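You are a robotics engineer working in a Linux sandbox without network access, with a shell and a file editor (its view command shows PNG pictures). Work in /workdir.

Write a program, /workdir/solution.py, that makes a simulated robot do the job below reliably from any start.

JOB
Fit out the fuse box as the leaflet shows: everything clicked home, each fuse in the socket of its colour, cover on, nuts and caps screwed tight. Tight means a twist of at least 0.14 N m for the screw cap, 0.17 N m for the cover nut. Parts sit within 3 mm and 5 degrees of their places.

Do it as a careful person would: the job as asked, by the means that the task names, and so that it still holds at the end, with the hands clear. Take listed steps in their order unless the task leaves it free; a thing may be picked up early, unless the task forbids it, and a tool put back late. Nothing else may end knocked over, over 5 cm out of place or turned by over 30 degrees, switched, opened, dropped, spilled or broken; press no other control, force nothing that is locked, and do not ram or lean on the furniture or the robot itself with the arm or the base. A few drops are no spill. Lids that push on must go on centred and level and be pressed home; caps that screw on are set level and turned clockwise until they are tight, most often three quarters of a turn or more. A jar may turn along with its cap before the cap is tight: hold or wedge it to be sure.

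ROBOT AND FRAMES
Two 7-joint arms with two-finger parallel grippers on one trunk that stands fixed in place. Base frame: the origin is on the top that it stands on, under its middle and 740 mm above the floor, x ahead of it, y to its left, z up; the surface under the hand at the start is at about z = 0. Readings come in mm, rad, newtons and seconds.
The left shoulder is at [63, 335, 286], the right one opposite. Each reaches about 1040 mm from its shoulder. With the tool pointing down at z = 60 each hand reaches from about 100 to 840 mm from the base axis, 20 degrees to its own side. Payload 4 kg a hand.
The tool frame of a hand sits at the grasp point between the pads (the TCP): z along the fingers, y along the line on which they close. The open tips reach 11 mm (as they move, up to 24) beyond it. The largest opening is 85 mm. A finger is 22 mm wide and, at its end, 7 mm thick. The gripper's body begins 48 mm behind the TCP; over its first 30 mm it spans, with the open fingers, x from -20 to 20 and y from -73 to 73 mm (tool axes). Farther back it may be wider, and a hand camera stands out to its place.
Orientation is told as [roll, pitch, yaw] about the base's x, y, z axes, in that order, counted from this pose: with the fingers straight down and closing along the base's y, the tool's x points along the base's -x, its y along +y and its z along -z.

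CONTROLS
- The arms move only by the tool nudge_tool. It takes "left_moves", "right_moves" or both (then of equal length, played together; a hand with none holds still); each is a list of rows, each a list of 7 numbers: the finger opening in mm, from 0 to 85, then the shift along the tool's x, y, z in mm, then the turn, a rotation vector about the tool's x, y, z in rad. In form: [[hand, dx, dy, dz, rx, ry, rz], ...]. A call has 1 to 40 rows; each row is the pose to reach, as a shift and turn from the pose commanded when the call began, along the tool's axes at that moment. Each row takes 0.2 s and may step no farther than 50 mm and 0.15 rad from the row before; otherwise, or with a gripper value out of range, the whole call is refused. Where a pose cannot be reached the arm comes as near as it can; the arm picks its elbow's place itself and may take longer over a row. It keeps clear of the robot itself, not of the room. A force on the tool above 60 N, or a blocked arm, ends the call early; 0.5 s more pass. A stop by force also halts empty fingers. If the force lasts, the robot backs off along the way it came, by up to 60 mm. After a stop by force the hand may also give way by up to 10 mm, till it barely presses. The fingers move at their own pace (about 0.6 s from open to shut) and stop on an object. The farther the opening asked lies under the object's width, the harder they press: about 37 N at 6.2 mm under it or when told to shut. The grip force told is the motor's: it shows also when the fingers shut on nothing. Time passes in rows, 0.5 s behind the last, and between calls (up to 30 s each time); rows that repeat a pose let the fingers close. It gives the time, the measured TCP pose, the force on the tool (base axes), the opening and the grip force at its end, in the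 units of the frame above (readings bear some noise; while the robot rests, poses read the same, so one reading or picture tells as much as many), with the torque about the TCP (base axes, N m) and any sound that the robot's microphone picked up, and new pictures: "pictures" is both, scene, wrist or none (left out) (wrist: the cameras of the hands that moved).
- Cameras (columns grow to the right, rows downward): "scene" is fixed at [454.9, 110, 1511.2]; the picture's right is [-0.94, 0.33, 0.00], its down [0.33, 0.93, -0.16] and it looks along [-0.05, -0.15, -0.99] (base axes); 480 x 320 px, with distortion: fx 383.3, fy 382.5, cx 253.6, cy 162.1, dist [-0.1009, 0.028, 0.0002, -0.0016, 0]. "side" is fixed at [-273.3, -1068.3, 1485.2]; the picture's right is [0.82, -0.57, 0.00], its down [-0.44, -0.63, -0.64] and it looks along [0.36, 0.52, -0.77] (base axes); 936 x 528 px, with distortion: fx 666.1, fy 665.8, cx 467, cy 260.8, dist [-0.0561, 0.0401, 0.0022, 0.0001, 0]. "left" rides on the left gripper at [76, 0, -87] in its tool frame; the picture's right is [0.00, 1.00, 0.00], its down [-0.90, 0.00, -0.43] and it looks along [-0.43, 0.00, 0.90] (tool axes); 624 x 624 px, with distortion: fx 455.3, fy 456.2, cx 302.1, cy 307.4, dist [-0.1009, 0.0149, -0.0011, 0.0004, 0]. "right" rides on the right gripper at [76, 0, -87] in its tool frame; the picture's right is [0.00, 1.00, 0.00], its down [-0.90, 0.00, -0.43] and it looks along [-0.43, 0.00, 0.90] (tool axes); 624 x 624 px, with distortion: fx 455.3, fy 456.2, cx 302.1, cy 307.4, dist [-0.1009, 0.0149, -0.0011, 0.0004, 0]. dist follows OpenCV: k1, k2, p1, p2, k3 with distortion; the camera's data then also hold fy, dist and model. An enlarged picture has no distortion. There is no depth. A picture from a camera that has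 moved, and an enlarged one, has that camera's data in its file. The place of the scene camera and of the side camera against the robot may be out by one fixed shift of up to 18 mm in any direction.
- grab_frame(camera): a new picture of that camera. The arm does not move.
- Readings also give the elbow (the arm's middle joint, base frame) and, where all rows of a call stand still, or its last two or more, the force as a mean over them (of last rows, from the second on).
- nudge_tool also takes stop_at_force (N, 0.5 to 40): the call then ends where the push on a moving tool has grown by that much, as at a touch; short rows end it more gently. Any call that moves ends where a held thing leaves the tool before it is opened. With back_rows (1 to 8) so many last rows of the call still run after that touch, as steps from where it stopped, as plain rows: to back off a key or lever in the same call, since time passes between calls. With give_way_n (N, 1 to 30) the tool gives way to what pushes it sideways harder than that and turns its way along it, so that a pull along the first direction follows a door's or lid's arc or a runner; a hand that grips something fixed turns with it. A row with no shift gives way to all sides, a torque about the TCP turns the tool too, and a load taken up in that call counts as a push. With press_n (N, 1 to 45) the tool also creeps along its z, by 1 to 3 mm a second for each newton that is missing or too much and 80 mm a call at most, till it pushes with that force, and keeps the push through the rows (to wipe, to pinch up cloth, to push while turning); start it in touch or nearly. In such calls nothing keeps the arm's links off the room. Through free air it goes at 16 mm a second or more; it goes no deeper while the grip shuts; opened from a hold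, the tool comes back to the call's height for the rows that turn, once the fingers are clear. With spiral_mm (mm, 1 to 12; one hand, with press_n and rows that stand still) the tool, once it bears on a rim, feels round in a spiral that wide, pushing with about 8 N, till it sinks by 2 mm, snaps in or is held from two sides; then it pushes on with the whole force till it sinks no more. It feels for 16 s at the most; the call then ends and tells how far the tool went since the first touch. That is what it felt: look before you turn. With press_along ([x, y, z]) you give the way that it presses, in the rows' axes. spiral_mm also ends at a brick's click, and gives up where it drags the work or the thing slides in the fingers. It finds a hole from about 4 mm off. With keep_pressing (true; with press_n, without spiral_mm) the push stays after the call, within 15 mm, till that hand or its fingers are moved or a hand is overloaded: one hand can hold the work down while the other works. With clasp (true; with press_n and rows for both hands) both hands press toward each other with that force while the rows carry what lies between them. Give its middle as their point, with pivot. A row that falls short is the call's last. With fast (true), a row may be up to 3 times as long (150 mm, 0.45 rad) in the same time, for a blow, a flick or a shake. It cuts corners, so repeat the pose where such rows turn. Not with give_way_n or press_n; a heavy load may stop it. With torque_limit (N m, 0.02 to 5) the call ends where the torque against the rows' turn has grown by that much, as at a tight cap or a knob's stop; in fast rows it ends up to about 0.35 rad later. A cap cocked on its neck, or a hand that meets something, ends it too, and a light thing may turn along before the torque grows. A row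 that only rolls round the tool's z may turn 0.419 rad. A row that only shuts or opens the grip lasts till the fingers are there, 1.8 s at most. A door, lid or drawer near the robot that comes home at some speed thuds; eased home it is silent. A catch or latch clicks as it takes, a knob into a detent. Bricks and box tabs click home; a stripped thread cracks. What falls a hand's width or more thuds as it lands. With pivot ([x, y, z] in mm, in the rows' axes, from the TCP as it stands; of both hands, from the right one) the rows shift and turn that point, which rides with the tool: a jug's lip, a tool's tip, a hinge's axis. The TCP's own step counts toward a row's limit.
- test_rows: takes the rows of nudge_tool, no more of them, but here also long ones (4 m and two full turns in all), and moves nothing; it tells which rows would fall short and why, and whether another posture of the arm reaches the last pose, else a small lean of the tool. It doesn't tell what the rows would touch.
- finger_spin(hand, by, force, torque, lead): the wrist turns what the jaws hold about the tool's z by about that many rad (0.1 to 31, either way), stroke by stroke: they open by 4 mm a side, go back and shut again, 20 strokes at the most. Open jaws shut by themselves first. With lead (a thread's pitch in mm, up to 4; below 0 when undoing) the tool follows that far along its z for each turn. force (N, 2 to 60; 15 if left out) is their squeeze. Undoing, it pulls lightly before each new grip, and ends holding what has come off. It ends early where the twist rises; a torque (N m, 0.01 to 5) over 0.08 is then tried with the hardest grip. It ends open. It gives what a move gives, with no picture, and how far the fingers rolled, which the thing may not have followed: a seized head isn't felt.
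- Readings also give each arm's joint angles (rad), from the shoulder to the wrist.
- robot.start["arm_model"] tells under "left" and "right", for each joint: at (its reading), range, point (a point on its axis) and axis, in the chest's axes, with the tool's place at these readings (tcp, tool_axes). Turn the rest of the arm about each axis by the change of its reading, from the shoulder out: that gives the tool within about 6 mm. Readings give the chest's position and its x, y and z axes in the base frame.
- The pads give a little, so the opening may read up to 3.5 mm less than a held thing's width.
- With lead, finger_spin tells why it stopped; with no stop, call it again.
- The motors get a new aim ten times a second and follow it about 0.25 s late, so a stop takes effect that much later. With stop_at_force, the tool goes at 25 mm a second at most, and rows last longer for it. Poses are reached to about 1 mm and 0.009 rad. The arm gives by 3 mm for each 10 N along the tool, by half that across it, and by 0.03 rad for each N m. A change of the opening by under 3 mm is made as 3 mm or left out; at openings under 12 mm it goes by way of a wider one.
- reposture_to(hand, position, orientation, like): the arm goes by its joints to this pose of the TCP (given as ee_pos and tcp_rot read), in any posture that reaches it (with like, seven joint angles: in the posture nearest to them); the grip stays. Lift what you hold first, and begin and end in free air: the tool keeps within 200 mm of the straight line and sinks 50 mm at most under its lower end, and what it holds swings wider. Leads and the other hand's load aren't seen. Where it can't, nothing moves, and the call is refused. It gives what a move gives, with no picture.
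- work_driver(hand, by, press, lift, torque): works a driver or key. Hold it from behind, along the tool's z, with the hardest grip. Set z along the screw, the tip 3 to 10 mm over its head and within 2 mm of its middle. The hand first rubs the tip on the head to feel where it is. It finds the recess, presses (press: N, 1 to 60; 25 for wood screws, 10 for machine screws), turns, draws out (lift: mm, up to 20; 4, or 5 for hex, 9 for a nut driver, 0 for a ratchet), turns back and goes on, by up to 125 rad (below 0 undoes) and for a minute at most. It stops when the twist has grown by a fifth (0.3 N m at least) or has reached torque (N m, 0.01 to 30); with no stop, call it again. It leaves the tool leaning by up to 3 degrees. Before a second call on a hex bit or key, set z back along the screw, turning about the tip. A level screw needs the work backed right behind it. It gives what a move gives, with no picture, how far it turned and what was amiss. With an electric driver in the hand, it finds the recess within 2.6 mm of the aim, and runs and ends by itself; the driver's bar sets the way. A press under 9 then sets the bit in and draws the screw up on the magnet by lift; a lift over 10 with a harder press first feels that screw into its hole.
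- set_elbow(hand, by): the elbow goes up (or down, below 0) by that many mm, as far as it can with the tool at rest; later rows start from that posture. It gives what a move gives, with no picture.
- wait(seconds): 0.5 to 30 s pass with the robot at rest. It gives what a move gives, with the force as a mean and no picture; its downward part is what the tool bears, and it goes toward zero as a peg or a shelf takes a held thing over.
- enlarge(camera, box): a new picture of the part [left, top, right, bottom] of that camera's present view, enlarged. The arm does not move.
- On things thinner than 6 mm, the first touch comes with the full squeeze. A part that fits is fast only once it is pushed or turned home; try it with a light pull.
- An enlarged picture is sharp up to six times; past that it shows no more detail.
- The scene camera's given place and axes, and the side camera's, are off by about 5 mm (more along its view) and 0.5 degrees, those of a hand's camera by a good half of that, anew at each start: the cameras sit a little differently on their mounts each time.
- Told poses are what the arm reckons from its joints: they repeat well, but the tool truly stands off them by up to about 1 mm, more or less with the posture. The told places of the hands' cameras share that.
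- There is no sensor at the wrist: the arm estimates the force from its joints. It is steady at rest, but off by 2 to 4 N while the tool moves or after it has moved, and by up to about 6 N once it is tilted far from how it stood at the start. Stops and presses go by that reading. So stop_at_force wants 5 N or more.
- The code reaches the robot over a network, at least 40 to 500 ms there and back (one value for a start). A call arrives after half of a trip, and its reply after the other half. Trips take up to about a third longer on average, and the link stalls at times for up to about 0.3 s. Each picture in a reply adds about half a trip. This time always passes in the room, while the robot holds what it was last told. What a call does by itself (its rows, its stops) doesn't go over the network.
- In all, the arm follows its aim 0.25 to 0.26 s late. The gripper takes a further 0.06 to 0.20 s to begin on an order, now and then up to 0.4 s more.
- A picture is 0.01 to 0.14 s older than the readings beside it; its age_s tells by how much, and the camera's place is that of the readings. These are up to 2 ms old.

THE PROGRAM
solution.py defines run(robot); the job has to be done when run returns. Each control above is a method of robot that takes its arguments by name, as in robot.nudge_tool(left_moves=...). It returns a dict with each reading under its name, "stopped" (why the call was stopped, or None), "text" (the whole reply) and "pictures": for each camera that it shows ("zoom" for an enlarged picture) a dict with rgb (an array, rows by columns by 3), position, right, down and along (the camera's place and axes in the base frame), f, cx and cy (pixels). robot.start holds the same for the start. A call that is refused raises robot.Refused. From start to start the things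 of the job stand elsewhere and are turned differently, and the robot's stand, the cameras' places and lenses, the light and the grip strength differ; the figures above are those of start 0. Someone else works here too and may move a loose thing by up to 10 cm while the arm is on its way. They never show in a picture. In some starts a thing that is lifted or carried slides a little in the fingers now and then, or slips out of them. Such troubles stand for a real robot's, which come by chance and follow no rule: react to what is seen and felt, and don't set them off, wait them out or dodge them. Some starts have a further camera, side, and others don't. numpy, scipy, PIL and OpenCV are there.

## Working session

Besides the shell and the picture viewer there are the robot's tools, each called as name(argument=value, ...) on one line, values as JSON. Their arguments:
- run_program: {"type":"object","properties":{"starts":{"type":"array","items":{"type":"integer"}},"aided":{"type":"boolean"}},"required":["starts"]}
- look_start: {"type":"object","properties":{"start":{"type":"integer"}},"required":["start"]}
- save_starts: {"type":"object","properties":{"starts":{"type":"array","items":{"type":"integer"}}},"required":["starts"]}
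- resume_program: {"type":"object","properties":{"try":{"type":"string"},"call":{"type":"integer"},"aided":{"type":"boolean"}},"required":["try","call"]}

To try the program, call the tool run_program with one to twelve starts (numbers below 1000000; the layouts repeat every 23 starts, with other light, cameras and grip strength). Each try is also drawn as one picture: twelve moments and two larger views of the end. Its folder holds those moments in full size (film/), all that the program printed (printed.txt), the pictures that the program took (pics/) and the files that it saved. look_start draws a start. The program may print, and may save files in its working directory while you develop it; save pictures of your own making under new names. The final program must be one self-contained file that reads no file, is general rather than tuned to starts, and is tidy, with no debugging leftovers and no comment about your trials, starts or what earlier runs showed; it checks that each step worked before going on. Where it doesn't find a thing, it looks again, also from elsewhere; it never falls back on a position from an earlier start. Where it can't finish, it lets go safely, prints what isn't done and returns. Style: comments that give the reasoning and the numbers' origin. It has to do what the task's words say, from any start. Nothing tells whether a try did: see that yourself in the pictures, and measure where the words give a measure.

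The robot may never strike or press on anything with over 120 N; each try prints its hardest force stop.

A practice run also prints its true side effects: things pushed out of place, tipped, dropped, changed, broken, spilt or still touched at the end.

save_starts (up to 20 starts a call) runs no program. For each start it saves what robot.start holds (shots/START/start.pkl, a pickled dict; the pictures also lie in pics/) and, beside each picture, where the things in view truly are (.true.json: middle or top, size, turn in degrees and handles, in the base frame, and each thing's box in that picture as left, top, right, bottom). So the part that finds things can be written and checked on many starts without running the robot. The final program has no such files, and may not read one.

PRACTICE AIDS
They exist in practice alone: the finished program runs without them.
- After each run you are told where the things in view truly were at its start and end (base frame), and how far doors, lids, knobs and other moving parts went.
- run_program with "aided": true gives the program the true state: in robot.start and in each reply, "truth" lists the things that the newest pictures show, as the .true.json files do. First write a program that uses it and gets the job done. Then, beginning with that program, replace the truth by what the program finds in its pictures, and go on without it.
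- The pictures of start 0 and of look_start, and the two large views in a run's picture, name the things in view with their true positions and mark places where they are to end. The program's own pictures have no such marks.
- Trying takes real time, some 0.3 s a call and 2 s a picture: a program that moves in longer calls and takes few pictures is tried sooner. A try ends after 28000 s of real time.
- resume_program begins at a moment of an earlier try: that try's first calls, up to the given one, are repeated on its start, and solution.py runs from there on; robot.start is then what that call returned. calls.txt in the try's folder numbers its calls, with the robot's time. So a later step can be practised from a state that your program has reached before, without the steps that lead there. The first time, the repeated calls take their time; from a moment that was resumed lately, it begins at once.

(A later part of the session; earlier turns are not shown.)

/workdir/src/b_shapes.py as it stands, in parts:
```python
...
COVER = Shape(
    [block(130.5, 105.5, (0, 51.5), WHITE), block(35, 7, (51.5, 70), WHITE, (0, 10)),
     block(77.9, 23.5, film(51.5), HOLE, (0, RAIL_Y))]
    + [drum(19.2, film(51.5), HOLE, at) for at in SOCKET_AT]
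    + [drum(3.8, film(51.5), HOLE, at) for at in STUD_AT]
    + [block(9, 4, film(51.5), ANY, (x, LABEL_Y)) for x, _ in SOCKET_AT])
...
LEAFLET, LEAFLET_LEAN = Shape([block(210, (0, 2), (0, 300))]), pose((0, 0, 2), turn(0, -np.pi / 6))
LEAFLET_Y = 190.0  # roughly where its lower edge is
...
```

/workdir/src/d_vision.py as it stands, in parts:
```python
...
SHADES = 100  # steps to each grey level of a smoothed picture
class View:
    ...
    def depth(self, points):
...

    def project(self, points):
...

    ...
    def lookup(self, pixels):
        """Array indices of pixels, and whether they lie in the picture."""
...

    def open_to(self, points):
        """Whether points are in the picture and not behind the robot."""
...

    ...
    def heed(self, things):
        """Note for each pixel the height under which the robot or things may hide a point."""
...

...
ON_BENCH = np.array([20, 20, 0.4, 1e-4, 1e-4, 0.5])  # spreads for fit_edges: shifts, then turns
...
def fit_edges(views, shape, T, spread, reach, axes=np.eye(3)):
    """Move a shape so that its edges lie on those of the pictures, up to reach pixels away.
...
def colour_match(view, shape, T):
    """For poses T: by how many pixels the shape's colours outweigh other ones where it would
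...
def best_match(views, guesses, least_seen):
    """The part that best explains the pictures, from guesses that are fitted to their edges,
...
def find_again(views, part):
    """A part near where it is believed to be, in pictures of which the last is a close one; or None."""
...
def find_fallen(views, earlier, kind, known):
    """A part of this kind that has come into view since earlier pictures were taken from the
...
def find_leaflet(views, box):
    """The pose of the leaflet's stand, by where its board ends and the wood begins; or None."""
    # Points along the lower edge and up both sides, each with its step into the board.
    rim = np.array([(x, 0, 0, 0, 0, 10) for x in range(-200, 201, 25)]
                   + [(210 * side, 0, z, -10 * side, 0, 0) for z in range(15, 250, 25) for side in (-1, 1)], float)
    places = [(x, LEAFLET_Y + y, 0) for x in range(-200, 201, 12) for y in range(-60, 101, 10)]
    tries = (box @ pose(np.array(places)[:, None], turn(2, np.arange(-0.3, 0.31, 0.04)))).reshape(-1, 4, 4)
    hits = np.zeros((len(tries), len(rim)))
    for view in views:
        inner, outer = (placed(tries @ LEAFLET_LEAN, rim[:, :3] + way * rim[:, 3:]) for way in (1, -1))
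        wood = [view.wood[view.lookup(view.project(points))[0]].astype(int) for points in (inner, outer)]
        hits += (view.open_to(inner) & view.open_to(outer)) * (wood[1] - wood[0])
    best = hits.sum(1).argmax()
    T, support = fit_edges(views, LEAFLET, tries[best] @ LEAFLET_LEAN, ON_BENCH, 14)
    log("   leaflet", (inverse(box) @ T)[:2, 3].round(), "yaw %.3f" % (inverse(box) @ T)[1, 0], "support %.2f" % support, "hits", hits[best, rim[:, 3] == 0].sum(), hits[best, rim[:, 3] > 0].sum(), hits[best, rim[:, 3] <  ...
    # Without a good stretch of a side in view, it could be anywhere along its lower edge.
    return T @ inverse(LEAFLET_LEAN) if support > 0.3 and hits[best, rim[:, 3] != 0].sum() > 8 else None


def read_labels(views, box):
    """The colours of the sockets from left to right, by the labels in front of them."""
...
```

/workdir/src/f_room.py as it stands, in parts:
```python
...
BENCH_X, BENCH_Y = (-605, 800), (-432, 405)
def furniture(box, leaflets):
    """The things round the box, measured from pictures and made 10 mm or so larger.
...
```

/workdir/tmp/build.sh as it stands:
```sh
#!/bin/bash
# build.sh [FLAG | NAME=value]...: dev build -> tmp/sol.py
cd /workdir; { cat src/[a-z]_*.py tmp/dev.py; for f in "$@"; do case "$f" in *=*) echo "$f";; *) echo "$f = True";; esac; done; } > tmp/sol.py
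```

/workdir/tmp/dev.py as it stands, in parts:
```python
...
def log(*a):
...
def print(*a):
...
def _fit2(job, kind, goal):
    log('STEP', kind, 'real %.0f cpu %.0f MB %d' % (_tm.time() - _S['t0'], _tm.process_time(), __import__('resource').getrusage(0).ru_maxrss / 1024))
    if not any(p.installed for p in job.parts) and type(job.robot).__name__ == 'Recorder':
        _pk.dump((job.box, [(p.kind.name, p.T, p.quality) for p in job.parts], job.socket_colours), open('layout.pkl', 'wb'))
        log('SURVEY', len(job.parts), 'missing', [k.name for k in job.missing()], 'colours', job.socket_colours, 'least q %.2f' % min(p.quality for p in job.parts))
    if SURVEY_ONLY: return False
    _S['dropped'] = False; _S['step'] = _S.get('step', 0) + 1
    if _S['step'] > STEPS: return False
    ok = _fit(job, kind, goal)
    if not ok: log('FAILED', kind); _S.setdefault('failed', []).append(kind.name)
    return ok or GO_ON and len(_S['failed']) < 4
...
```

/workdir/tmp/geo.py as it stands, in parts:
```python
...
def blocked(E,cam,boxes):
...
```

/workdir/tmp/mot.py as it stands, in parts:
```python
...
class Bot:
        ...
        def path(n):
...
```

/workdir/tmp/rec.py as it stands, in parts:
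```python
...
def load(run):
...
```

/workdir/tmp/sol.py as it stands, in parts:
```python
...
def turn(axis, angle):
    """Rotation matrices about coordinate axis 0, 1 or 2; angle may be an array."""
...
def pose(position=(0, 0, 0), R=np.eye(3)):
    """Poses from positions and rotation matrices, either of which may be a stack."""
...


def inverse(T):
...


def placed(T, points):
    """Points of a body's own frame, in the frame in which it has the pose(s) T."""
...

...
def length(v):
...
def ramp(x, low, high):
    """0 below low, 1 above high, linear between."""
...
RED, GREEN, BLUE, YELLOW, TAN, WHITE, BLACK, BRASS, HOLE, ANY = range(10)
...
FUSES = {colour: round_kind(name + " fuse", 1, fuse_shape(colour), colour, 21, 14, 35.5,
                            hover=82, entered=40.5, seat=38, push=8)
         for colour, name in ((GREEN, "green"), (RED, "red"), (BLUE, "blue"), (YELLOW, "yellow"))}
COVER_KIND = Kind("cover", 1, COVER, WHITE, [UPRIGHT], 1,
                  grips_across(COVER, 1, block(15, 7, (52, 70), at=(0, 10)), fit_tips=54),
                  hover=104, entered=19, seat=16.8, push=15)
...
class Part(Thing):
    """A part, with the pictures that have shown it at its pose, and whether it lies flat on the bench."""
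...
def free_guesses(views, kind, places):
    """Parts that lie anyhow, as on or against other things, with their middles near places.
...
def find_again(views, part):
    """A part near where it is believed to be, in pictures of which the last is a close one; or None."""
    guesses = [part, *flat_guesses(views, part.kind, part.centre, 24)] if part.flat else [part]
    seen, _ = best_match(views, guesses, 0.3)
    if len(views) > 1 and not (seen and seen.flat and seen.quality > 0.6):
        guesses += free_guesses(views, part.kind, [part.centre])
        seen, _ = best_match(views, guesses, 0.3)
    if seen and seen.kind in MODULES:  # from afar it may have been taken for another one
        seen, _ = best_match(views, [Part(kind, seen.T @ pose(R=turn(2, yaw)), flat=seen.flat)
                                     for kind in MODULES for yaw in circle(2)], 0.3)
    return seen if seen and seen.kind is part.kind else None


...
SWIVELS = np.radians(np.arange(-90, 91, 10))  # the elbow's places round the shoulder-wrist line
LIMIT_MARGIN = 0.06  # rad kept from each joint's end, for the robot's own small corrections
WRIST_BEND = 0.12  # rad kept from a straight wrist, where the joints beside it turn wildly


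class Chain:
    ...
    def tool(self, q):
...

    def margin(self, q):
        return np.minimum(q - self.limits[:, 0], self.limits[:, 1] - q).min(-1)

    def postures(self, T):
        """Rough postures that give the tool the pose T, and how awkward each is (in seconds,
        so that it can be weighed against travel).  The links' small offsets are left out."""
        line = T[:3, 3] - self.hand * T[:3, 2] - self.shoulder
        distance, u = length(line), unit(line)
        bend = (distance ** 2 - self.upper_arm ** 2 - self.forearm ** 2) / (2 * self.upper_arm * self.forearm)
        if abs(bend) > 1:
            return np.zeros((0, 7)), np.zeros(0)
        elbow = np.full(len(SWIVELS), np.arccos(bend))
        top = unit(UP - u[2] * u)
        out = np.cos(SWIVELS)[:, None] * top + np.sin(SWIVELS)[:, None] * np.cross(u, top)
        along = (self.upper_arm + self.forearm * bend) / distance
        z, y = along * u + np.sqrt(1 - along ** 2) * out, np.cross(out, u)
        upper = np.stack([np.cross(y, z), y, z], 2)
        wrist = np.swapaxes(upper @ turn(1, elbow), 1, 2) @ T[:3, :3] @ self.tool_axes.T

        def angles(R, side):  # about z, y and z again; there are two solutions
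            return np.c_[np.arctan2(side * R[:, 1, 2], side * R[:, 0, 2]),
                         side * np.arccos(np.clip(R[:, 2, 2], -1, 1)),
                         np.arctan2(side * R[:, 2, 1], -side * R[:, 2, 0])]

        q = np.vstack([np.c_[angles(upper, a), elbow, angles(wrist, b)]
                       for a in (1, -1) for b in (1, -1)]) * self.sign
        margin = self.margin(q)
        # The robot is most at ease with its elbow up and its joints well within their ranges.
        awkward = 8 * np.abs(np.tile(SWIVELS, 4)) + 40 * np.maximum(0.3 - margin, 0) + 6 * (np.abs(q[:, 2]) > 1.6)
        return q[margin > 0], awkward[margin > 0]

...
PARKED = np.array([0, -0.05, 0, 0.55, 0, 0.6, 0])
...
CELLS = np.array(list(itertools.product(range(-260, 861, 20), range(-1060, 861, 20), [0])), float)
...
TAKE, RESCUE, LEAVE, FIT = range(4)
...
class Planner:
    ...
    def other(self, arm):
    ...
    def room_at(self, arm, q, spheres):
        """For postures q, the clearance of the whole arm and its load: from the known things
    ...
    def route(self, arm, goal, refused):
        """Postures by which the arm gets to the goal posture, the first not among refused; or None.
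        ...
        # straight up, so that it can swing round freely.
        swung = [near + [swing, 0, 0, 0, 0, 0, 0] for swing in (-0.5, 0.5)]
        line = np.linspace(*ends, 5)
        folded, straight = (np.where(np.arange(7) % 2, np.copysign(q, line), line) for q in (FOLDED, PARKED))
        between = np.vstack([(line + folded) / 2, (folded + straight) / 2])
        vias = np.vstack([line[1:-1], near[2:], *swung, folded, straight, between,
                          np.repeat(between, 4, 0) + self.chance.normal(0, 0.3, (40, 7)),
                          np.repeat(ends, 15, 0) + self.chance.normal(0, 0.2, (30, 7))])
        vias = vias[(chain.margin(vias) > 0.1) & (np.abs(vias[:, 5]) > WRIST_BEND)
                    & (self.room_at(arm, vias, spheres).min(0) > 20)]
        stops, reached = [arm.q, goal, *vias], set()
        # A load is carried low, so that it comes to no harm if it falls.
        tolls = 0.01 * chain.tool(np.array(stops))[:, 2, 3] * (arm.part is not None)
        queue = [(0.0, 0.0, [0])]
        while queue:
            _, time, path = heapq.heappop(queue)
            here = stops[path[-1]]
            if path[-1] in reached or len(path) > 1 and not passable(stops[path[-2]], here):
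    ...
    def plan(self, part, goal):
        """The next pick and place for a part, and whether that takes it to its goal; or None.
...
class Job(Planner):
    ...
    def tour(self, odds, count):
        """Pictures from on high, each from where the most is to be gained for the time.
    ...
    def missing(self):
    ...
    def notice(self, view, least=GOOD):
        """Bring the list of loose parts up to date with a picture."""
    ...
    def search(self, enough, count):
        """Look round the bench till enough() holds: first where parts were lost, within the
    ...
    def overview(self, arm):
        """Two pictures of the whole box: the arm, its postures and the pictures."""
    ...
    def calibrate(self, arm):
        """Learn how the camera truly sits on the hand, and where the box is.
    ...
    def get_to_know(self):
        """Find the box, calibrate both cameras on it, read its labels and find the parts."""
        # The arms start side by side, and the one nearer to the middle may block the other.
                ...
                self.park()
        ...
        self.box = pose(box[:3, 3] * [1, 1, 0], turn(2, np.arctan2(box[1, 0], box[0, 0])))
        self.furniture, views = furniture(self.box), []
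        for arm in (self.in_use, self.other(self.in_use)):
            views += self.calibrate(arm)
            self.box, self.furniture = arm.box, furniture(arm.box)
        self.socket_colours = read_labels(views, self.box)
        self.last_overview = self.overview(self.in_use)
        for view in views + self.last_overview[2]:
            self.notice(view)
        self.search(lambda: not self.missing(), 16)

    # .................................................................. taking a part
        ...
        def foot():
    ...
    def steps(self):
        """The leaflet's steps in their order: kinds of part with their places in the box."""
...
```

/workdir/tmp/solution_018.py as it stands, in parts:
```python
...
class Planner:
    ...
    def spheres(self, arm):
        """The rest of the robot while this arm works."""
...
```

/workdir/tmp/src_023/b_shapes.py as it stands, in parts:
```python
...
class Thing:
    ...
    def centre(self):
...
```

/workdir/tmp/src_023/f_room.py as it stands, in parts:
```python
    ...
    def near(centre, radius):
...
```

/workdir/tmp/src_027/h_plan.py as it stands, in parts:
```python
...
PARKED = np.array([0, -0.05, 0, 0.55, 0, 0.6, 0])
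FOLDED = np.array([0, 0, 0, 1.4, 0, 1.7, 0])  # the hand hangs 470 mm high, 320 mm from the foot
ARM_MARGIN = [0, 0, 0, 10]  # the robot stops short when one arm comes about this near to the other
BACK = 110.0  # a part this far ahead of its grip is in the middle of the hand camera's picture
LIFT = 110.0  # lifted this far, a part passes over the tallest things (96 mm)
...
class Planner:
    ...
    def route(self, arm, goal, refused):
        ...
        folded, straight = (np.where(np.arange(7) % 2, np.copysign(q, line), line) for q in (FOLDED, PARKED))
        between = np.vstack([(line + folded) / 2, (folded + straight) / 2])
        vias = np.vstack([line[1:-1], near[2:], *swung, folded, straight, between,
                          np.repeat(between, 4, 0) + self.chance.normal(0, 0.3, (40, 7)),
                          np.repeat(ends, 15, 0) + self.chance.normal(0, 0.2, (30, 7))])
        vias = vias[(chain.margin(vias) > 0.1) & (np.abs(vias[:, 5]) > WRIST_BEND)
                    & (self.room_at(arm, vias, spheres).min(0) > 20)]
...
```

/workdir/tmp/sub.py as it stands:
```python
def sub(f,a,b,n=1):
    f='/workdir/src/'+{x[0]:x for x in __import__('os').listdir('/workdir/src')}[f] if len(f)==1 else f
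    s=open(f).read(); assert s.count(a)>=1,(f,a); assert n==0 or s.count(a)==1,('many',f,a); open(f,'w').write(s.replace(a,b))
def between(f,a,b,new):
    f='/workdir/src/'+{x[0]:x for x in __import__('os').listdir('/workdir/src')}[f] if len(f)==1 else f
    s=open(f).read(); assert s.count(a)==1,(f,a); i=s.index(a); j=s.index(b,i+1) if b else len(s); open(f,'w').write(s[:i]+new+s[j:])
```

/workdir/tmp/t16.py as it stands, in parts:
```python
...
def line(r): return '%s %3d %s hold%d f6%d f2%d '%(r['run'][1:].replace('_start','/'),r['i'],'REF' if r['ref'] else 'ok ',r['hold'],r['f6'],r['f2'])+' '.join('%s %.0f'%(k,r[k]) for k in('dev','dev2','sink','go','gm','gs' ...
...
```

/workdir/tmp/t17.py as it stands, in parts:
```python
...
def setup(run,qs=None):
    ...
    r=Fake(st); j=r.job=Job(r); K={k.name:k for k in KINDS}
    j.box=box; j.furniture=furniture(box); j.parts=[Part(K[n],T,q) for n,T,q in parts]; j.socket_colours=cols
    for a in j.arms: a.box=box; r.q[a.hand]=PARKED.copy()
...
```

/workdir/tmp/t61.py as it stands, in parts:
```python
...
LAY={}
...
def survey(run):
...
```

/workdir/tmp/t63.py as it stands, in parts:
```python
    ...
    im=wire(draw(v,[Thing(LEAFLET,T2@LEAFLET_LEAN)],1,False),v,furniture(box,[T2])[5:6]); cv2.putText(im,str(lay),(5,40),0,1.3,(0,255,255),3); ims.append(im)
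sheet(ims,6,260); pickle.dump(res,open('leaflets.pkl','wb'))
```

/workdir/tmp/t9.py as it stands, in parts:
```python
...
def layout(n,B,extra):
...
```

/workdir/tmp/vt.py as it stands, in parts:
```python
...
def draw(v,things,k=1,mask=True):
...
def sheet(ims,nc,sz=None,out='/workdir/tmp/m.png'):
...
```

```bash
cd /workdir/tmp; python - <<'E'
from sub import *
between('d','    places = [(x, LEAFLET_Y + y, 0)','    # Without a good stretch','''    grid = np.array(list(itertools.product(range(-200, 201, 12), range(-60, 101, 10), np.arange(-0.3, 0.31, 0.04))))

    def board(place):  # from x, y and yaw
        return box @ pose(place * [1, 1, 0] + [0, LEAFLET_Y, 0], turn(2, place[..., 2])) @ LEAFLET_LEAN

    inner, outer = (placed(board(grid), rim[:, :3] + way * rim[:, 3:]) for way in (1, -1))
    hits = 0
    for view in views:
        wood = [view.wood[view.lookup(view.project(points))[0]].astype(int) for points in (inner, outer)]
        hits += (view.open_to(inner) & view.open_to(outer)) * (wood[1] - wood[0])
    best = hits.sum(1) >= hits.sum(1).max() - 3
    T, support = fit_edges(views, LEAFLET, board(grid[best].mean(0)), ON_BENCH, 14)
    side_hits = hits[best][:, rim[:, 3] != 0].sum(1).mean()
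    log("   leaflet", (inverse(box) @ T)[:2, 3].round(), "yaw %.3f" % (inverse(box) @ T)[1, 0], "support %.2f" % support, "hits %.0f" % side_hits, "moved", (T - board(grid[best].mean(0)))[:2, 3].round())  # dev
''')
sub('d','''if support > 0.3 and hits[best, rim[:, 3] != 0].sum() > 8 else None''','''if support > 0.3 and side_hits > 12 else None''')
sub('i','''        self.furniture, views = furniture(self.box), []
        for arm in (self.in_use, self.other(self.in_use)):
            views += self.calibrate(arm)
            self.box, self.furniture = arm.box, furniture(arm.box)
        self.socket_colours = read_labels(views, self.box)
        self.last_overview = self.overview(self.in_use)
        for view in views + self.last_overview[2]:
            self.notice(view)
        self.search(lambda: not self.missing(), 16)
''','''        # Till the leaflet is found, the arms allow for one well forward on either side.
        leaflets = [self.box @ pose((x, LEAFLET_Y - 45, 0)) for x in (-120, 120)]
        self.furniture, views = furniture(self.box, leaflets), []
        for arm in (self.in_use, self.other(self.in_use)):
            views += self.calibrate(arm)
            self.box = arm.box
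        self.socket_colours = read_labels(views, self.box)
        self.last_overview = self.overview(self.in_use)
        views += self.last_overview[2]
        for view in self.tour(np.exp(-(length(CELLS - placed(self.box, (0, LEAFLET_Y, 0))) / 250) ** 2), 6):
            views.append(view)
            leaflet = find_leaflet(views, self.box)
            if leaflet is not None:
                leaflets = [leaflet]
                break
        self.furniture = furniture(self.box, leaflets)
        for view in views:
            self.notice(view)
        self.search(lambda: not self.missing(), 16)
''')
sub('i','''"""Find the box, calibrate both cameras on it, read its labels and find the parts."""''','''"""Find the box, calibrate both cameras on it, read its labels, and find the leaflet and the parts."""''')
sub('e','''WRIST_BEND = 0.12  # rad kept from a straight wrist, where the joints beside it turn wildly
''','''WRIST_BEND = 0.12  # rad kept from a straight wrist, where the joints beside it turn wildly
STRETCH = 820.0  # with the tool over 850 mm from its foot, an arm overshoots by up to 30 mm
''')
sub('e','''    def margin(self, q):
        return np.minimum(q - self.limits[:, 0], self.limits[:, 1] - q).min(-1)
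''','''    def margin(self, q):
        return np.minimum(q - self.limits[:, 0], self.limits[:, 1] - q).min(-1)

    def stretch(self, T):
        return length(T[..., :2, 3] - self.shoulder[:2])
''')
sub('e','''        if abs(bend) > 1:
''','''        if abs(bend) > 1 or self.stretch(T) > STRETCH:
''')
sub('e','''        # The robot is most at ease with its elbow up and its joints well within their ranges.
        awkward = 8 * np.abs(np.tile(SWIVELS, 4)) + 40 * np.maximum(0.3 - margin, 0) + 6 * (np.abs(q[:, 2]) > 1.6)
''','''        # The robot is most at ease with its elbow up, its joints well within their ranges and its hand near.
        awkward = (8 * np.abs(np.tile(SWIVELS, 4)) + 40 * np.maximum(0.3 - margin, 0) + 6 * (np.abs(q[:, 2]) > 1.6)
                   + 10 * ramp(self.stretch(T), STRETCH - 100, STRETCH))
''')
sub('h','''        vias = vias[(chain.margin(vias) > 0.1) & (np.abs(vias[:, 5]) > WRIST_BEND)
                    & (self.room_at(arm, vias, spheres).min(0) > 20)]''','''        vias = vias[(chain.margin(vias) > 0.1) & (np.abs(vias[:, 5]) > WRIST_BEND)
                    & (chain.stretch(chain.tool(vias)) < STRETCH) & (self.room_at(arm, vias, spheres).min(0) > 20)]''')
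sub('t17.py','j.furniture=furniture(box);',"j.furniture=furniture(box,[box@pickle.load(open('/workdir/tmp/leaflets.pkl','rb'))[int(run.split('start')[1])%23]]);")
sub('dev.py',"_pk.dump((job.box, [(p.kind.name, p.T, p.quality) for p in job.parts], job.socket_colours)","_pk.dump((job.box, [(p.kind.name, p.T, p.quality) for p in job.parts], job.socket_colours)")
E
bash build.sh; cat > t65.py <<'EOF'
from t61 import *
ims=[]; L=pickle.load(open('leaflets.pkl','rb'))
for lay,run in sorted(LAY.items()):
    box,vs=survey(run); print(lay,L[lay][:2,3].round(),end=' ')
    for n in range(9,len(vs)+1):
        sys.stdout=open('/dev/null','w'); T=find_leaflet(vs[:n],box); sys.stdout=sys.__stdout__
        if T is not None: print(n,(inverse(L[lay])@inverse(box)@T)[:2,3].round(),end=' '); break
    print()
    X,Y=np.meshgrid(np.arange(-700,1000,4.),np.arange(480,-520,-4.))
    P=placed(box,np.stack([X,Y,0*X],-1).reshape(-1,3)); st=[]
    for v in vs:
        idx,ins=v.lookup(v.project(P)); ok=ins&(v.blocked[idx]==0)&(v.depth(P)>50)
        st.append(np.where(ok[:,None],v.smooth[idx]/SHADES,np.nan))
    im=np.nan_to_num(np.nanmedian(st,0)).reshape(X.shape+(3,))[:,:,::-1].astype(np.uint8).copy()
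    cv2.rectangle(im,((BENCH_X[0]+700)//4,(480-BENCH_Y[1])//4),((BENCH_X[1]+700)//4,(480-BENCH_Y[0])//4),(0,255,0),1)
    cv2.putText(im,str(lay),(5,20),0,.6,(0,255,255),2); ims.append(im)
sheet(ims,4)
EOF
python -W ignore t65.py | tr '\n' ';'
```

```text
0 [-90. 169.] 9 [ 1. -0.] ;1 [ -4. 195.] 11 [-0. -0.] ;2 [-12. 185.] 10 [-0.  0.] ;3 [ 42. 184.] 10 [0. 0.] ;4 [-22. 189.] 10 [-1.  0.] ;5 [-57. 191.] 11 [-0.  0.] ;6 [ 19. 187.] 9 [ 3. -0.] ;7 [ 18. 194.] 11 [ 0. -0.] ;8 [ -0. 194.] 12 [0. 0.] ;9 [ 19. 185.] 11 [-4.  0.] ;10 [-38. 176.] 9 [1. 0.] ;11 [  0. 184.] 13 [0. 0.] ;12 [  1. 182.] 12 [-0. -0.] ;13 [ -1. 147.] 11 [-0. -0.] ;14 [ 19. 194.] 11 [-1.  0.] ;15 [-10. 176.] 9 [-1. -0.] ;16 [ 15. 185.] 9 [-2.  0.] ;17 [  6. 195.] 10 [-1.  0.] ;18 [-61. 182.] 11 [-1.  0.] ;19 [-11. 195.] 12 [3. 0.] ;20 [ 14. 186.] 9 [2. 1.] ;21 [-29. 191.] 13 [ 0. -0.] ;22 [ -0. 183.] 10 [-8.  0.] ;
```

View /workdir/tmp/m.png

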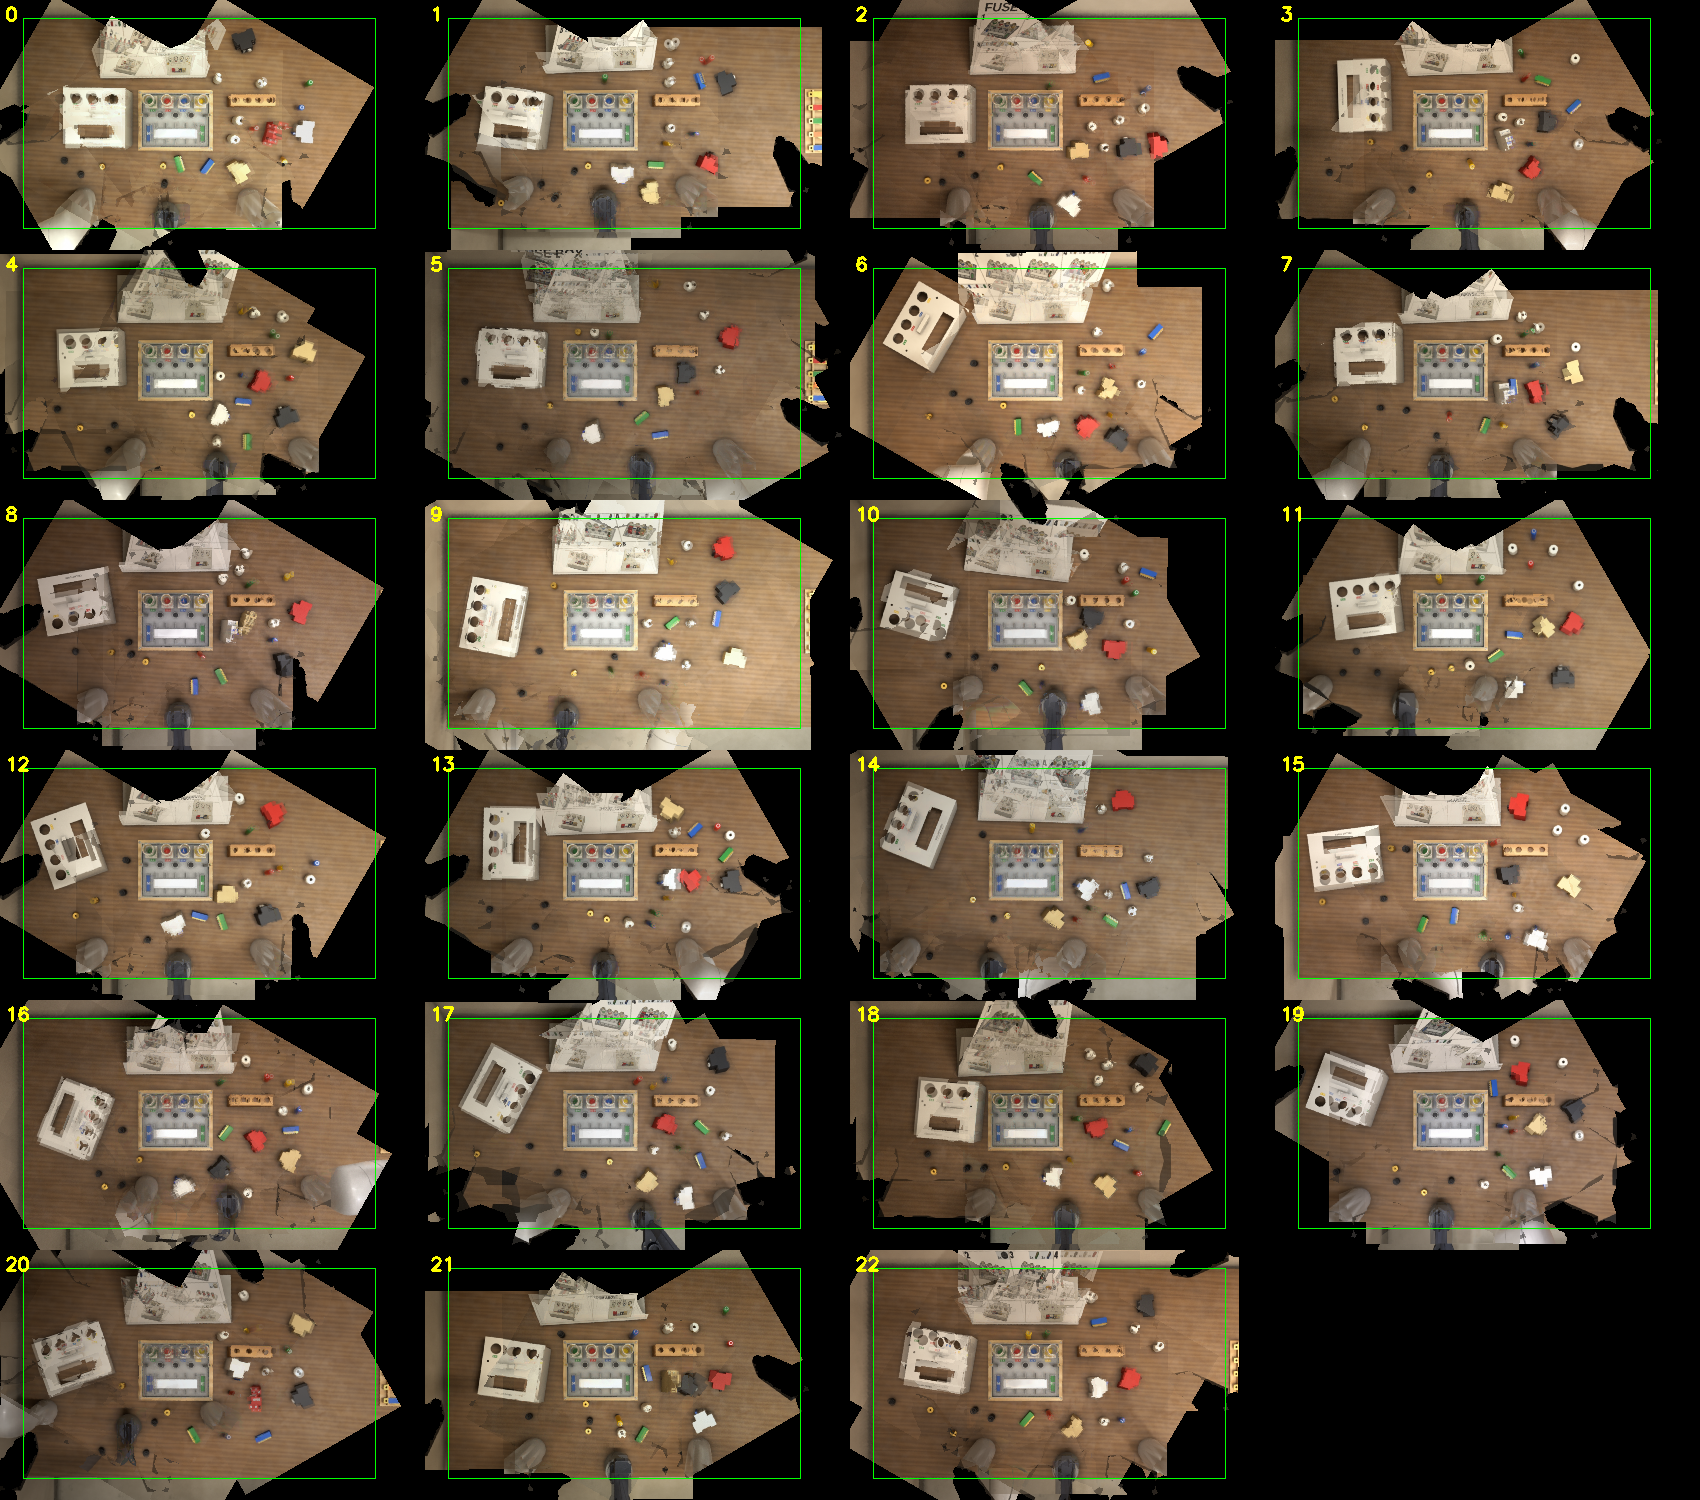

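```bash
cd /workdir/tmp; cat > t66.py <<'EOF'
from t60 import *
run='027_start203'; R=Run(run); box,parts,cols=pickle.load(open(f'/workdir/runs/{run}/layout.pkl','rb'))
g=[i for i,(n,k,r) in enumerate(R.rec) if n=='grab_frame' and 780<i<824]; print(g)
class J: pass
j=J(); j.box=box; j.socket_colours=cols; steps=Job.steps(j)
known=furniture(box,[box@pickle.load(open('leaflets.pkl','rb'))[19]])+[Part(k,g) for k,g in steps[:13]]
vs=[R.view(i).heed(known) for i in (811,813)]
import os
if os.path.exists('cov.pkl'): T=pickle.load(open('cov.pkl','rb'))
else: T=find_fallen(vs,[R.view(i) for i in (783,785)],COVER_KIND,known).T; pickle.dump(T,open('cov.pkl','wb'))
p=Part(COVER_KIND,T,flat=False); ims=[]
for c in (815,822):
    v=R.view(c).heed(known); print([np.round(colour_match(x,COVER,T),2) for x in vs+[v]])
    for ls in (.3,.1):
        s,m=best_match(vs+[v],[p],ls); print(ls,s and (s.centre-p.centre,s.T[:3,2],s.quality),m)
    t=time.process_time(); s=find_again(vs+[v],p); print('again',s and (s.centre-p.centre,s.T[:3,2],s.quality),time.process_time()-t)
    v.blocked=(v.hidden_under>80).astype(np.uint8); ims.append(draw(v,[s or p]))
sheet(ims,2,500)
EOF
python t66.py
```

```text
[783, 785, 787, 789, 793, 795, 797, 799, 801, 811, 813, 815, 816, 818, 820, 822]
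[array([79306.95,     0.85,     1.  ]), array([72685.78,     0.82,     1.  ]), array([137854.38,      0.8 ,      0.8 ])]
0.3 (array([-0.15,  0.15, -0.45]), array([0.17, 0.  , 0.99]), 0.9722222222222222) 215470.30130179191
0.1 (array([-0.15,  0.15, -0.45]), array([0.17, 0.  , 0.99]), 0.9722222222222222) 215470.30130179191
again (array([ -9.19,  20.53, 155.5 ]), array([-0.22,  0.27,  0.94]), 0.08045057068074671) 13.679637690000007
[array([79306.95,     0.85,     1.  ]), array([72685.78,     0.82,     1.  ]), array([137418.43,      0.79,      0.8 ])]
0.3 (array([ 0.04,  0.12, -0.09]), array([0.17, 0.  , 0.99]), 0.9685314685314685) 214853.33763903592
0.1 (array([ 0.04,  0.12, -0.09]), array([0.17, 0.  , 0.99]), 0.9685314685314685) 214853.33763903592
again (array([47.1 , 22.5 , 93.36]), array([-0.37,  0.83,  0.41]), 0.0) 13.530781078000004
```

View /workdir/tmp/m.png

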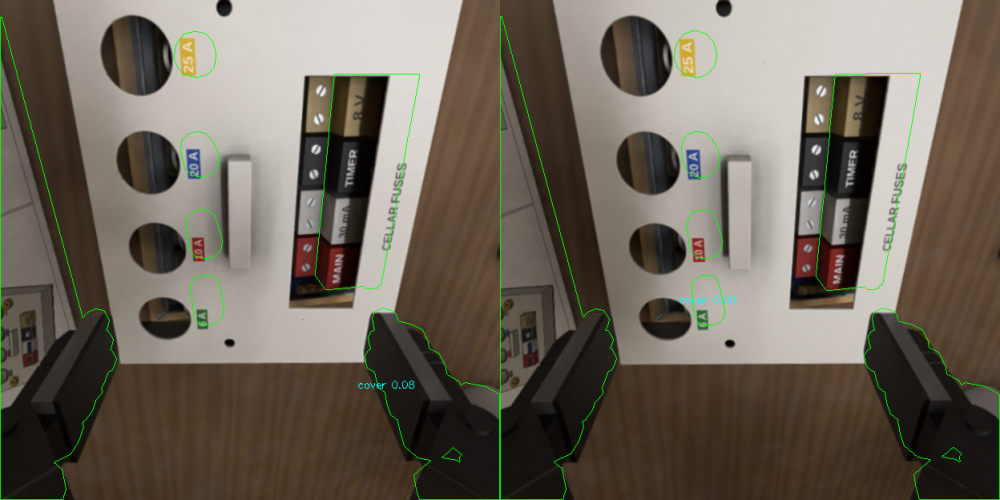

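```bash
cd /workdir/tmp; python - <<'E'
from sub import *
sub('d','''    seen, _ = best_match(views, guesses, 0.3)
    if len(views) > 1 and not (seen and seen.flat and seen.quality > 0.6):
        guesses += free_guesses(views, part.kind, [part.centre])
        seen, _ = best_match(views, guesses, 0.3)
''','''    seen, explained = best_match(views, guesses, 0.3)
    if len(views) > 1 and not (seen and seen.flat and seen.quality > 0.6):
        other, more = best_match(views, free_guesses(views, part.kind, [part.centre]), 0.3)
        seen = other if more > explained else seen
''')
E
bash build.sh; python t66.py | grep again
cat > t67.py <<'EOF'
"""plan the whole job on every layout"""
from t17 import *
from t61 import LAY
import sol; sol.log=lambda *a:None
for lay,run in sorted(LAY.items()):
    if lay%2!=int(sys.argv[1]): continue
    r,j=setup(run); j.in_use=j.arms[0]; t=time.process_time(); moves=0; notes=[]; far=0; worst=0
    if lay==5: j.parts.append(Part(FUSES[YELLOW],pose((710,-58,0))))
    for k,g in j.steps():
        p=min([p for p in j.parts if p.kind is k and not p.installed],key=lambda p:length(p.centre-j.box[:3,3]))
        for n in range(5):
            pl=j.plan(p,g)
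            if not pl: notes.append(f'NO PLAN {k} {p.centre.round()}'); break
            pick,place,final=pl; moves+=1; a=pick.arm
            if a is not j.in_use: j.in_use.q=PARKED.copy(); j.in_use=a
            if pick.purpose==RESCUE: notes.append(f'RESCUE {k}')
            if j.route(a,pick.q_free,[]) is None and j.route(a,pick.q_free,[]) is None: notes.append(f'no route to {k}')
            a.q=pick.q_laden; a.part=p; a.held=inverse(pick.grip.T); a.width=pick.grip.width
            if j.route(a,place.q_laden,[]) is None and j.route(a,place.q_laden,[]) is None: notes.append(f'no route with {k}')
            a.part=None; a.width=85; a.q=place.q_free; p.T=place.at; far=max(far,a.chain.stretch(pick.T),a.chain.stretch(place.T)); worst=max(worst,pick.cost)
            if final: break
        if n>1: notes.append(f'{k} {n+1} moves')
        p.installed=True; p.T=g
    print(lay,'moves',moves,'far %.0f worst %.0f cpu %.0f'%(far,worst,time.process_time()-t),notes,flush=True)
EOF
(timeout 570 python t67.py 0 > a.txt 2>&1 &  timeout 570 python t67.py 1 > b.txt 2>&1; wait); sort -n a.txt b.txt
```

```text
again (array([-0.15,  0.15, -0.45]), array([0.17, 0.  , 0.99]), 0.9722222222222222) 13.203015614000002
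again (array([ 0.04,  0.12, -0.09]), array([0.17, 0.  , 0.99]), 0.9685314685314685) 13.487422332000001
Still running in the background as job /tmp/bash_jobs.1000/01b70ab557bd (pid 1406).
```

```bash
cd /workdir/tmp; sleep 30; sort -n a.txt b.txt
```

```text
    p=min([p for p in j.parts if p.kind is k and not p.installed],key=lambda p:length(p.centre-j.box[:3,3]))
  File "/workdir/tmp/t67.py", line 10, in <module>
0 moves 31 far 750 worst 17 cpu 51 ['earth bar 3 moves', 'neutral bar 3 moves']
Traceback (most recent call last):
ValueError: min() iterable argument is empty
1 moves 32 far 712 worst 18 cpu 89 ['earth bar 3 moves', 'neutral bar 3 moves', 'earth-leakage breaker 3 moves', 'bell transformer 3 moves', 'no route to nut', 'no route with nut']
2 moves 30 far 784 worst 14 cpu 36 ['main switch 3 moves']
3 moves 30 far 781 worst 23 cpu 38 ['main switch 3 moves']
4 moves 33 far 714 worst 19 cpu 60 ['earth bar 3 moves', 'main switch 3 moves', 'earth-leakage breaker 3 moves']
5 moves 32 far 783 worst 16 cpu 81 ['neutral bar 3 moves', 'earth-leakage breaker 3 moves', 'bell transformer 3 moves']
6 moves 32 far 695 worst 20 cpu 67 ['earth bar 3 moves', 'earth-leakage breaker 3 moves', 'bell transformer 3 moves']
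7 moves 29 far 686 worst 17 cpu 30 ['bell transformer 3 moves']
8 moves 28 far 760 worst 14 cpu 49 ['earth bar 3 moves', 'neutral bar 3 moves']
10 moves 35 far 760 worst 18 cpu 106 ['neutral bar 3 moves', 'main switch 3 moves', 'earth-leakage breaker 3 moves', 'timer 3 moves']
12 moves 30 far 749 worst 18 cpu 52 ['neutral bar 3 moves', 'earth-leakage breaker 3 moves']
14 moves 30 far 671 worst 22 cpu 55 ['neutral bar 3 moves', 'main switch 3 moves']
```

```bash
cd /workdir/tmp; python - <<'E'
s=open('t67.py').read()
s=s.replace("if lay%2!=int(sys.argv[1]): continue","if str(lay) not in sys.argv[1:]: continue")
s=s.replace("        p=min(","        if not [p for p in j.parts if p.kind is k and not p.installed]: notes.append(f'none {k}'); continue\n        p=min(")
s=s.replace("notes.append(f'no route to {k}')","notes.append(f'no route to {k} {a.hand} {a.q.round(2)} {pick.q_free.round(2)} {pick.free[-1][:3,3].round()} {j.room_at(a,pick.q_free[None],j.spheres[a]).round().T}')")
open('t67.py','w').write(s)
E
(timeout 560 python t67.py 1 9 11 13 15 21 > a.txt 2>&1 &  timeout 560 python t67.py 16 17 18 19 20 22 > b.txt 2>&1; wait); sort -n a.txt b.txt; grep -A8 'STEP nut' ../runs/027_start208/log.txt | cut -c1-150 | head -30
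```

```text
1 moves 32 far 712 worst 18 cpu 96 ['earth bar 3 moves', 'neutral bar 3 moves', 'earth-leakage breaker 3 moves', 'bell transformer 3 moves', 'no route to nut left [ 0.62  0.22 -0.    1.96  0.    0.96  0.95] [-2.48  0.6   0.36  2.01  2.93 -1.37  0.11] [-95. 432. 150.] [[30. 30.]]', 'no route with nut']
9 moves 28 far 713 worst 12 cpu 55 ['earth bar 3 moves', 'none bell transformer']
11 moves 30 far 698 worst 18 cpu 72 ['neutral bar 3 moves', 'bell transformer 3 moves']
13 moves 32 far 795 worst 22 cpu 71 ['neutral bar 3 moves', 'timer 3 moves', 'bell transformer 3 moves']
15 moves 29 far 695 worst 19 cpu 48 ['main switch 3 moves']
16 moves 35 far 687 worst 20 cpu 110 ['earth bar 3 moves', 'neutral bar 3 moves', 'timer 3 moves']
17 moves 31 far 795 worst 17 cpu 80 ['main switch 3 moves', 'earth-leakage breaker 3 moves', 'bell transformer 3 moves']
18 moves 32 far 733 worst 21 cpu 102 ['earth bar 3 moves', 'neutral bar 3 moves', 'earth-leakage breaker 3 moves', 'timer 3 moves']
19 moves 32 far 746 worst 23 cpu 67 ['earth bar 3 moves', 'main switch 3 moves', 'earth-leakage breaker 3 moves']
20 moves 32 far 733 worst 26 cpu 151 ['no route to grommet left [ 1.22  0.69 -0.    1.35  0.    1.1   1.91] [ 2.17  0.18 -0.    2.29  0.    0.67  2.8 ] [-94. 107. 143.] [[30. 30.]]', 'no route with earth bar', 'earth-leakage breaker 3 moves', 'timer 3 moves']
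21 moves 30 far 711 worst 16 cpu 83 ['earth bar 3 moves', 'neutral bar 3 moves', 'main switch 3 moves', 'timer 3 moves']
 702 2007.5 STEP nut real 3687 cpu 751 MB 350
 702 2007.5   plan left final lean 0 0 opening 40.7  cost 11.3 2.5
 704 2013.3    close look (array([-0.5, -0.6, -0.1]), 'up 1.0 quality 0.67', 4, '')
 706 2016.6    shown 1.00 of 1.00
 706 2016.6    last look [-0.3 -0.4  0.1] 0.000 support 0.75
 712 2025.2    held [-0.66 -0.52 -0.01] [-0.  0. -0.] support 0.78
 712 2025.2    tight [-0.66 -0.53 -0.  ] support 0.75
 712 2025.2    box [-1.64 -1.83  0.05] support 0.49
 716 2030.2    touch 77.6 [0.5 0.1] grip 25.0 False
--
 727 2233.4 STEP nut real 4051 cpu 754 MB 350
 727 2233.4   plan left [420. 320.   0.] lean 30 30 opening 40.7  cost 21.7 16.4
 727 2233.4 PRINT nut: the left arm finds no clear way
 727 2233.4   plan left [580. 340.   0.] lean 45 45 opening 40.7  cost 18.1 20.9
 727 2233.4 PRINT nut: the left arm finds no clear way
 727 2233.4   plan left [ 100. -120.    0.] lean 45 45 opening 40.7  cost 21.3 23.0
 727 2233.4 PRINT nut: the left arm finds no clear way
 727 2233.4   plan left [ 100. -120.    0.] lean 45 45 opening 40.7  cost 22.0 15.7
 733 2259.9    close look (array([-1.7,  1.7, -0. ]), 'up 1.0 quality 0.80', 2, '')
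```

```bash
cd /workdir/tmp; python - <<'E'
from sub import *
sub('h','''FOLDED = np.array([0, 0, 0, 1.4, 0, 1.7, 0])  # the hand hangs 470 mm high, 320 mm from the foot
''','''FOLDED = np.array([0, 0, 0, 1.4, 0, 1.7, 0])  # the hand hangs 470 mm high, 320 mm from the foot
TUCKED = np.array([0, -0.35, 0, 1.55, 0, 1.9, 0])  # elbow and hand are both 150 mm from the foot
''')
sub('h','''        between = np.vstack([(line + folded) / 2, (folded + straight) / 2])
        vias = np.vstack([line[1:-1], near[2:], *swung, folded, straight, between,
''','''        between = np.vstack([(line + folded) / 2, (folded + straight) / 2])
        # Tucked in, with its wrist as at either end, it even swings past a wall beside its foot.
        tucked = np.repeat(TUCKED * np.sign(np.c_[np.cos(ends[:, [2] * 5]), ends[:, 5:]]), 5, 0)
        vias = np.vstack([line[1:-1], near[2:], *swung, folded, straight, between, *tucked,
''')
s=open('/workdir/src/h_plan.py').read()
a=s.index("        tucked = np.repeat("); b=s.index("        vias = np.vstack([line[1:-1]")
s=s[:a]+'''        tucked = [[swing, TUCKED[1] * np.sign(np.cos(q[2])), q[2], TUCKED[3], q[4], np.copysign(TUCKED[5], q[5]), q[6]]
                  for swing in line[:, 0] for q in ends]
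'''+s[b:].replace("between, *tucked,","between, tucked,")
open('/workdir/src/h_plan.py','w').write(s)
E
bash build.sh; cat > t68.py <<'EOF'
from t17 import *
from t61 import LAY
for lay,h,a,b in ((1,0,[0.62,0.22,0,1.96,0,0.96,0.95],[-2.48,0.6,0.36,2.01,2.93,-1.37,0.11]),(1,0,[0.62,0.22,0,1.96,0,0.96,0.95],[-2.48,0.6,0.36,2.01,-.2,1.37,0.11]),(20,0,[1.22,0.69,0,1.35,0,1.1,1.91],[2.17,0.18,0,2.29,0,0.67,2.8])):
    r,j=setup(LAY[lay]); arm=j.arms[h]; arm.q=np.array(a)
    for n in range(4):
        t=time.process_time(); R=j.route(arm,np.array(b),[]); print(lay,R and len(R),round(time.process_time()-t,1),end='; ')
    print(); 
    if R: print(np.array(R))
print(arm.chain.limits.T, arm.chain.sign, arm.chain.tool(TUCKED)[:3,3])
EOF
python t68.py
```

```text
1 7 0.4; 1 5 0.3; 1 5 0.2; 1 6 0.3; 
[[ 0.38  0.05 -0.01  1.58  0.29  1.17  1.2 ]
 [-0.68 -0.04 -0.25  0.92  1.87 -0.51  0.61]
 [-1.39 -0.45  0.22  0.73  1.86 -1.59  1.04]
 [-1.71 -0.35  0.36  1.55  2.93 -1.9   0.11]
 [-2.48  0.3   0.36  1.7   2.93 -1.54  0.11]
 [-2.48  0.6   0.36  2.01  2.93 -1.37  0.11]]
1 4 0.4; 1 4 0.4; 1 4 0.4; 1 4 0.3; 
[[-0.93 -0.35  0.36  1.55 -0.2   1.9   0.11]
 [-1.71 -0.35  0.36  1.55 -0.2   1.9   0.11]
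 [-2.42  0.31  0.41  1.8  -0.12  1.84  0.  ]
 [-2.48  0.6   0.36  2.01 -0.2   1.37  0.11]]
20 3 0.7; 20 3 0.9; 20 3 0.5; 20 None 1.5; 
[[-3.05 -2.2  -3.05  0.03 -3.05 -2.04 -3.05]
 [ 3.05  2.2   3.05  2.53  3.05  2.04  3.05]] [-1.  1.  1.  1.  1.  1.  1.] [221.56 328.48 485.83]
```

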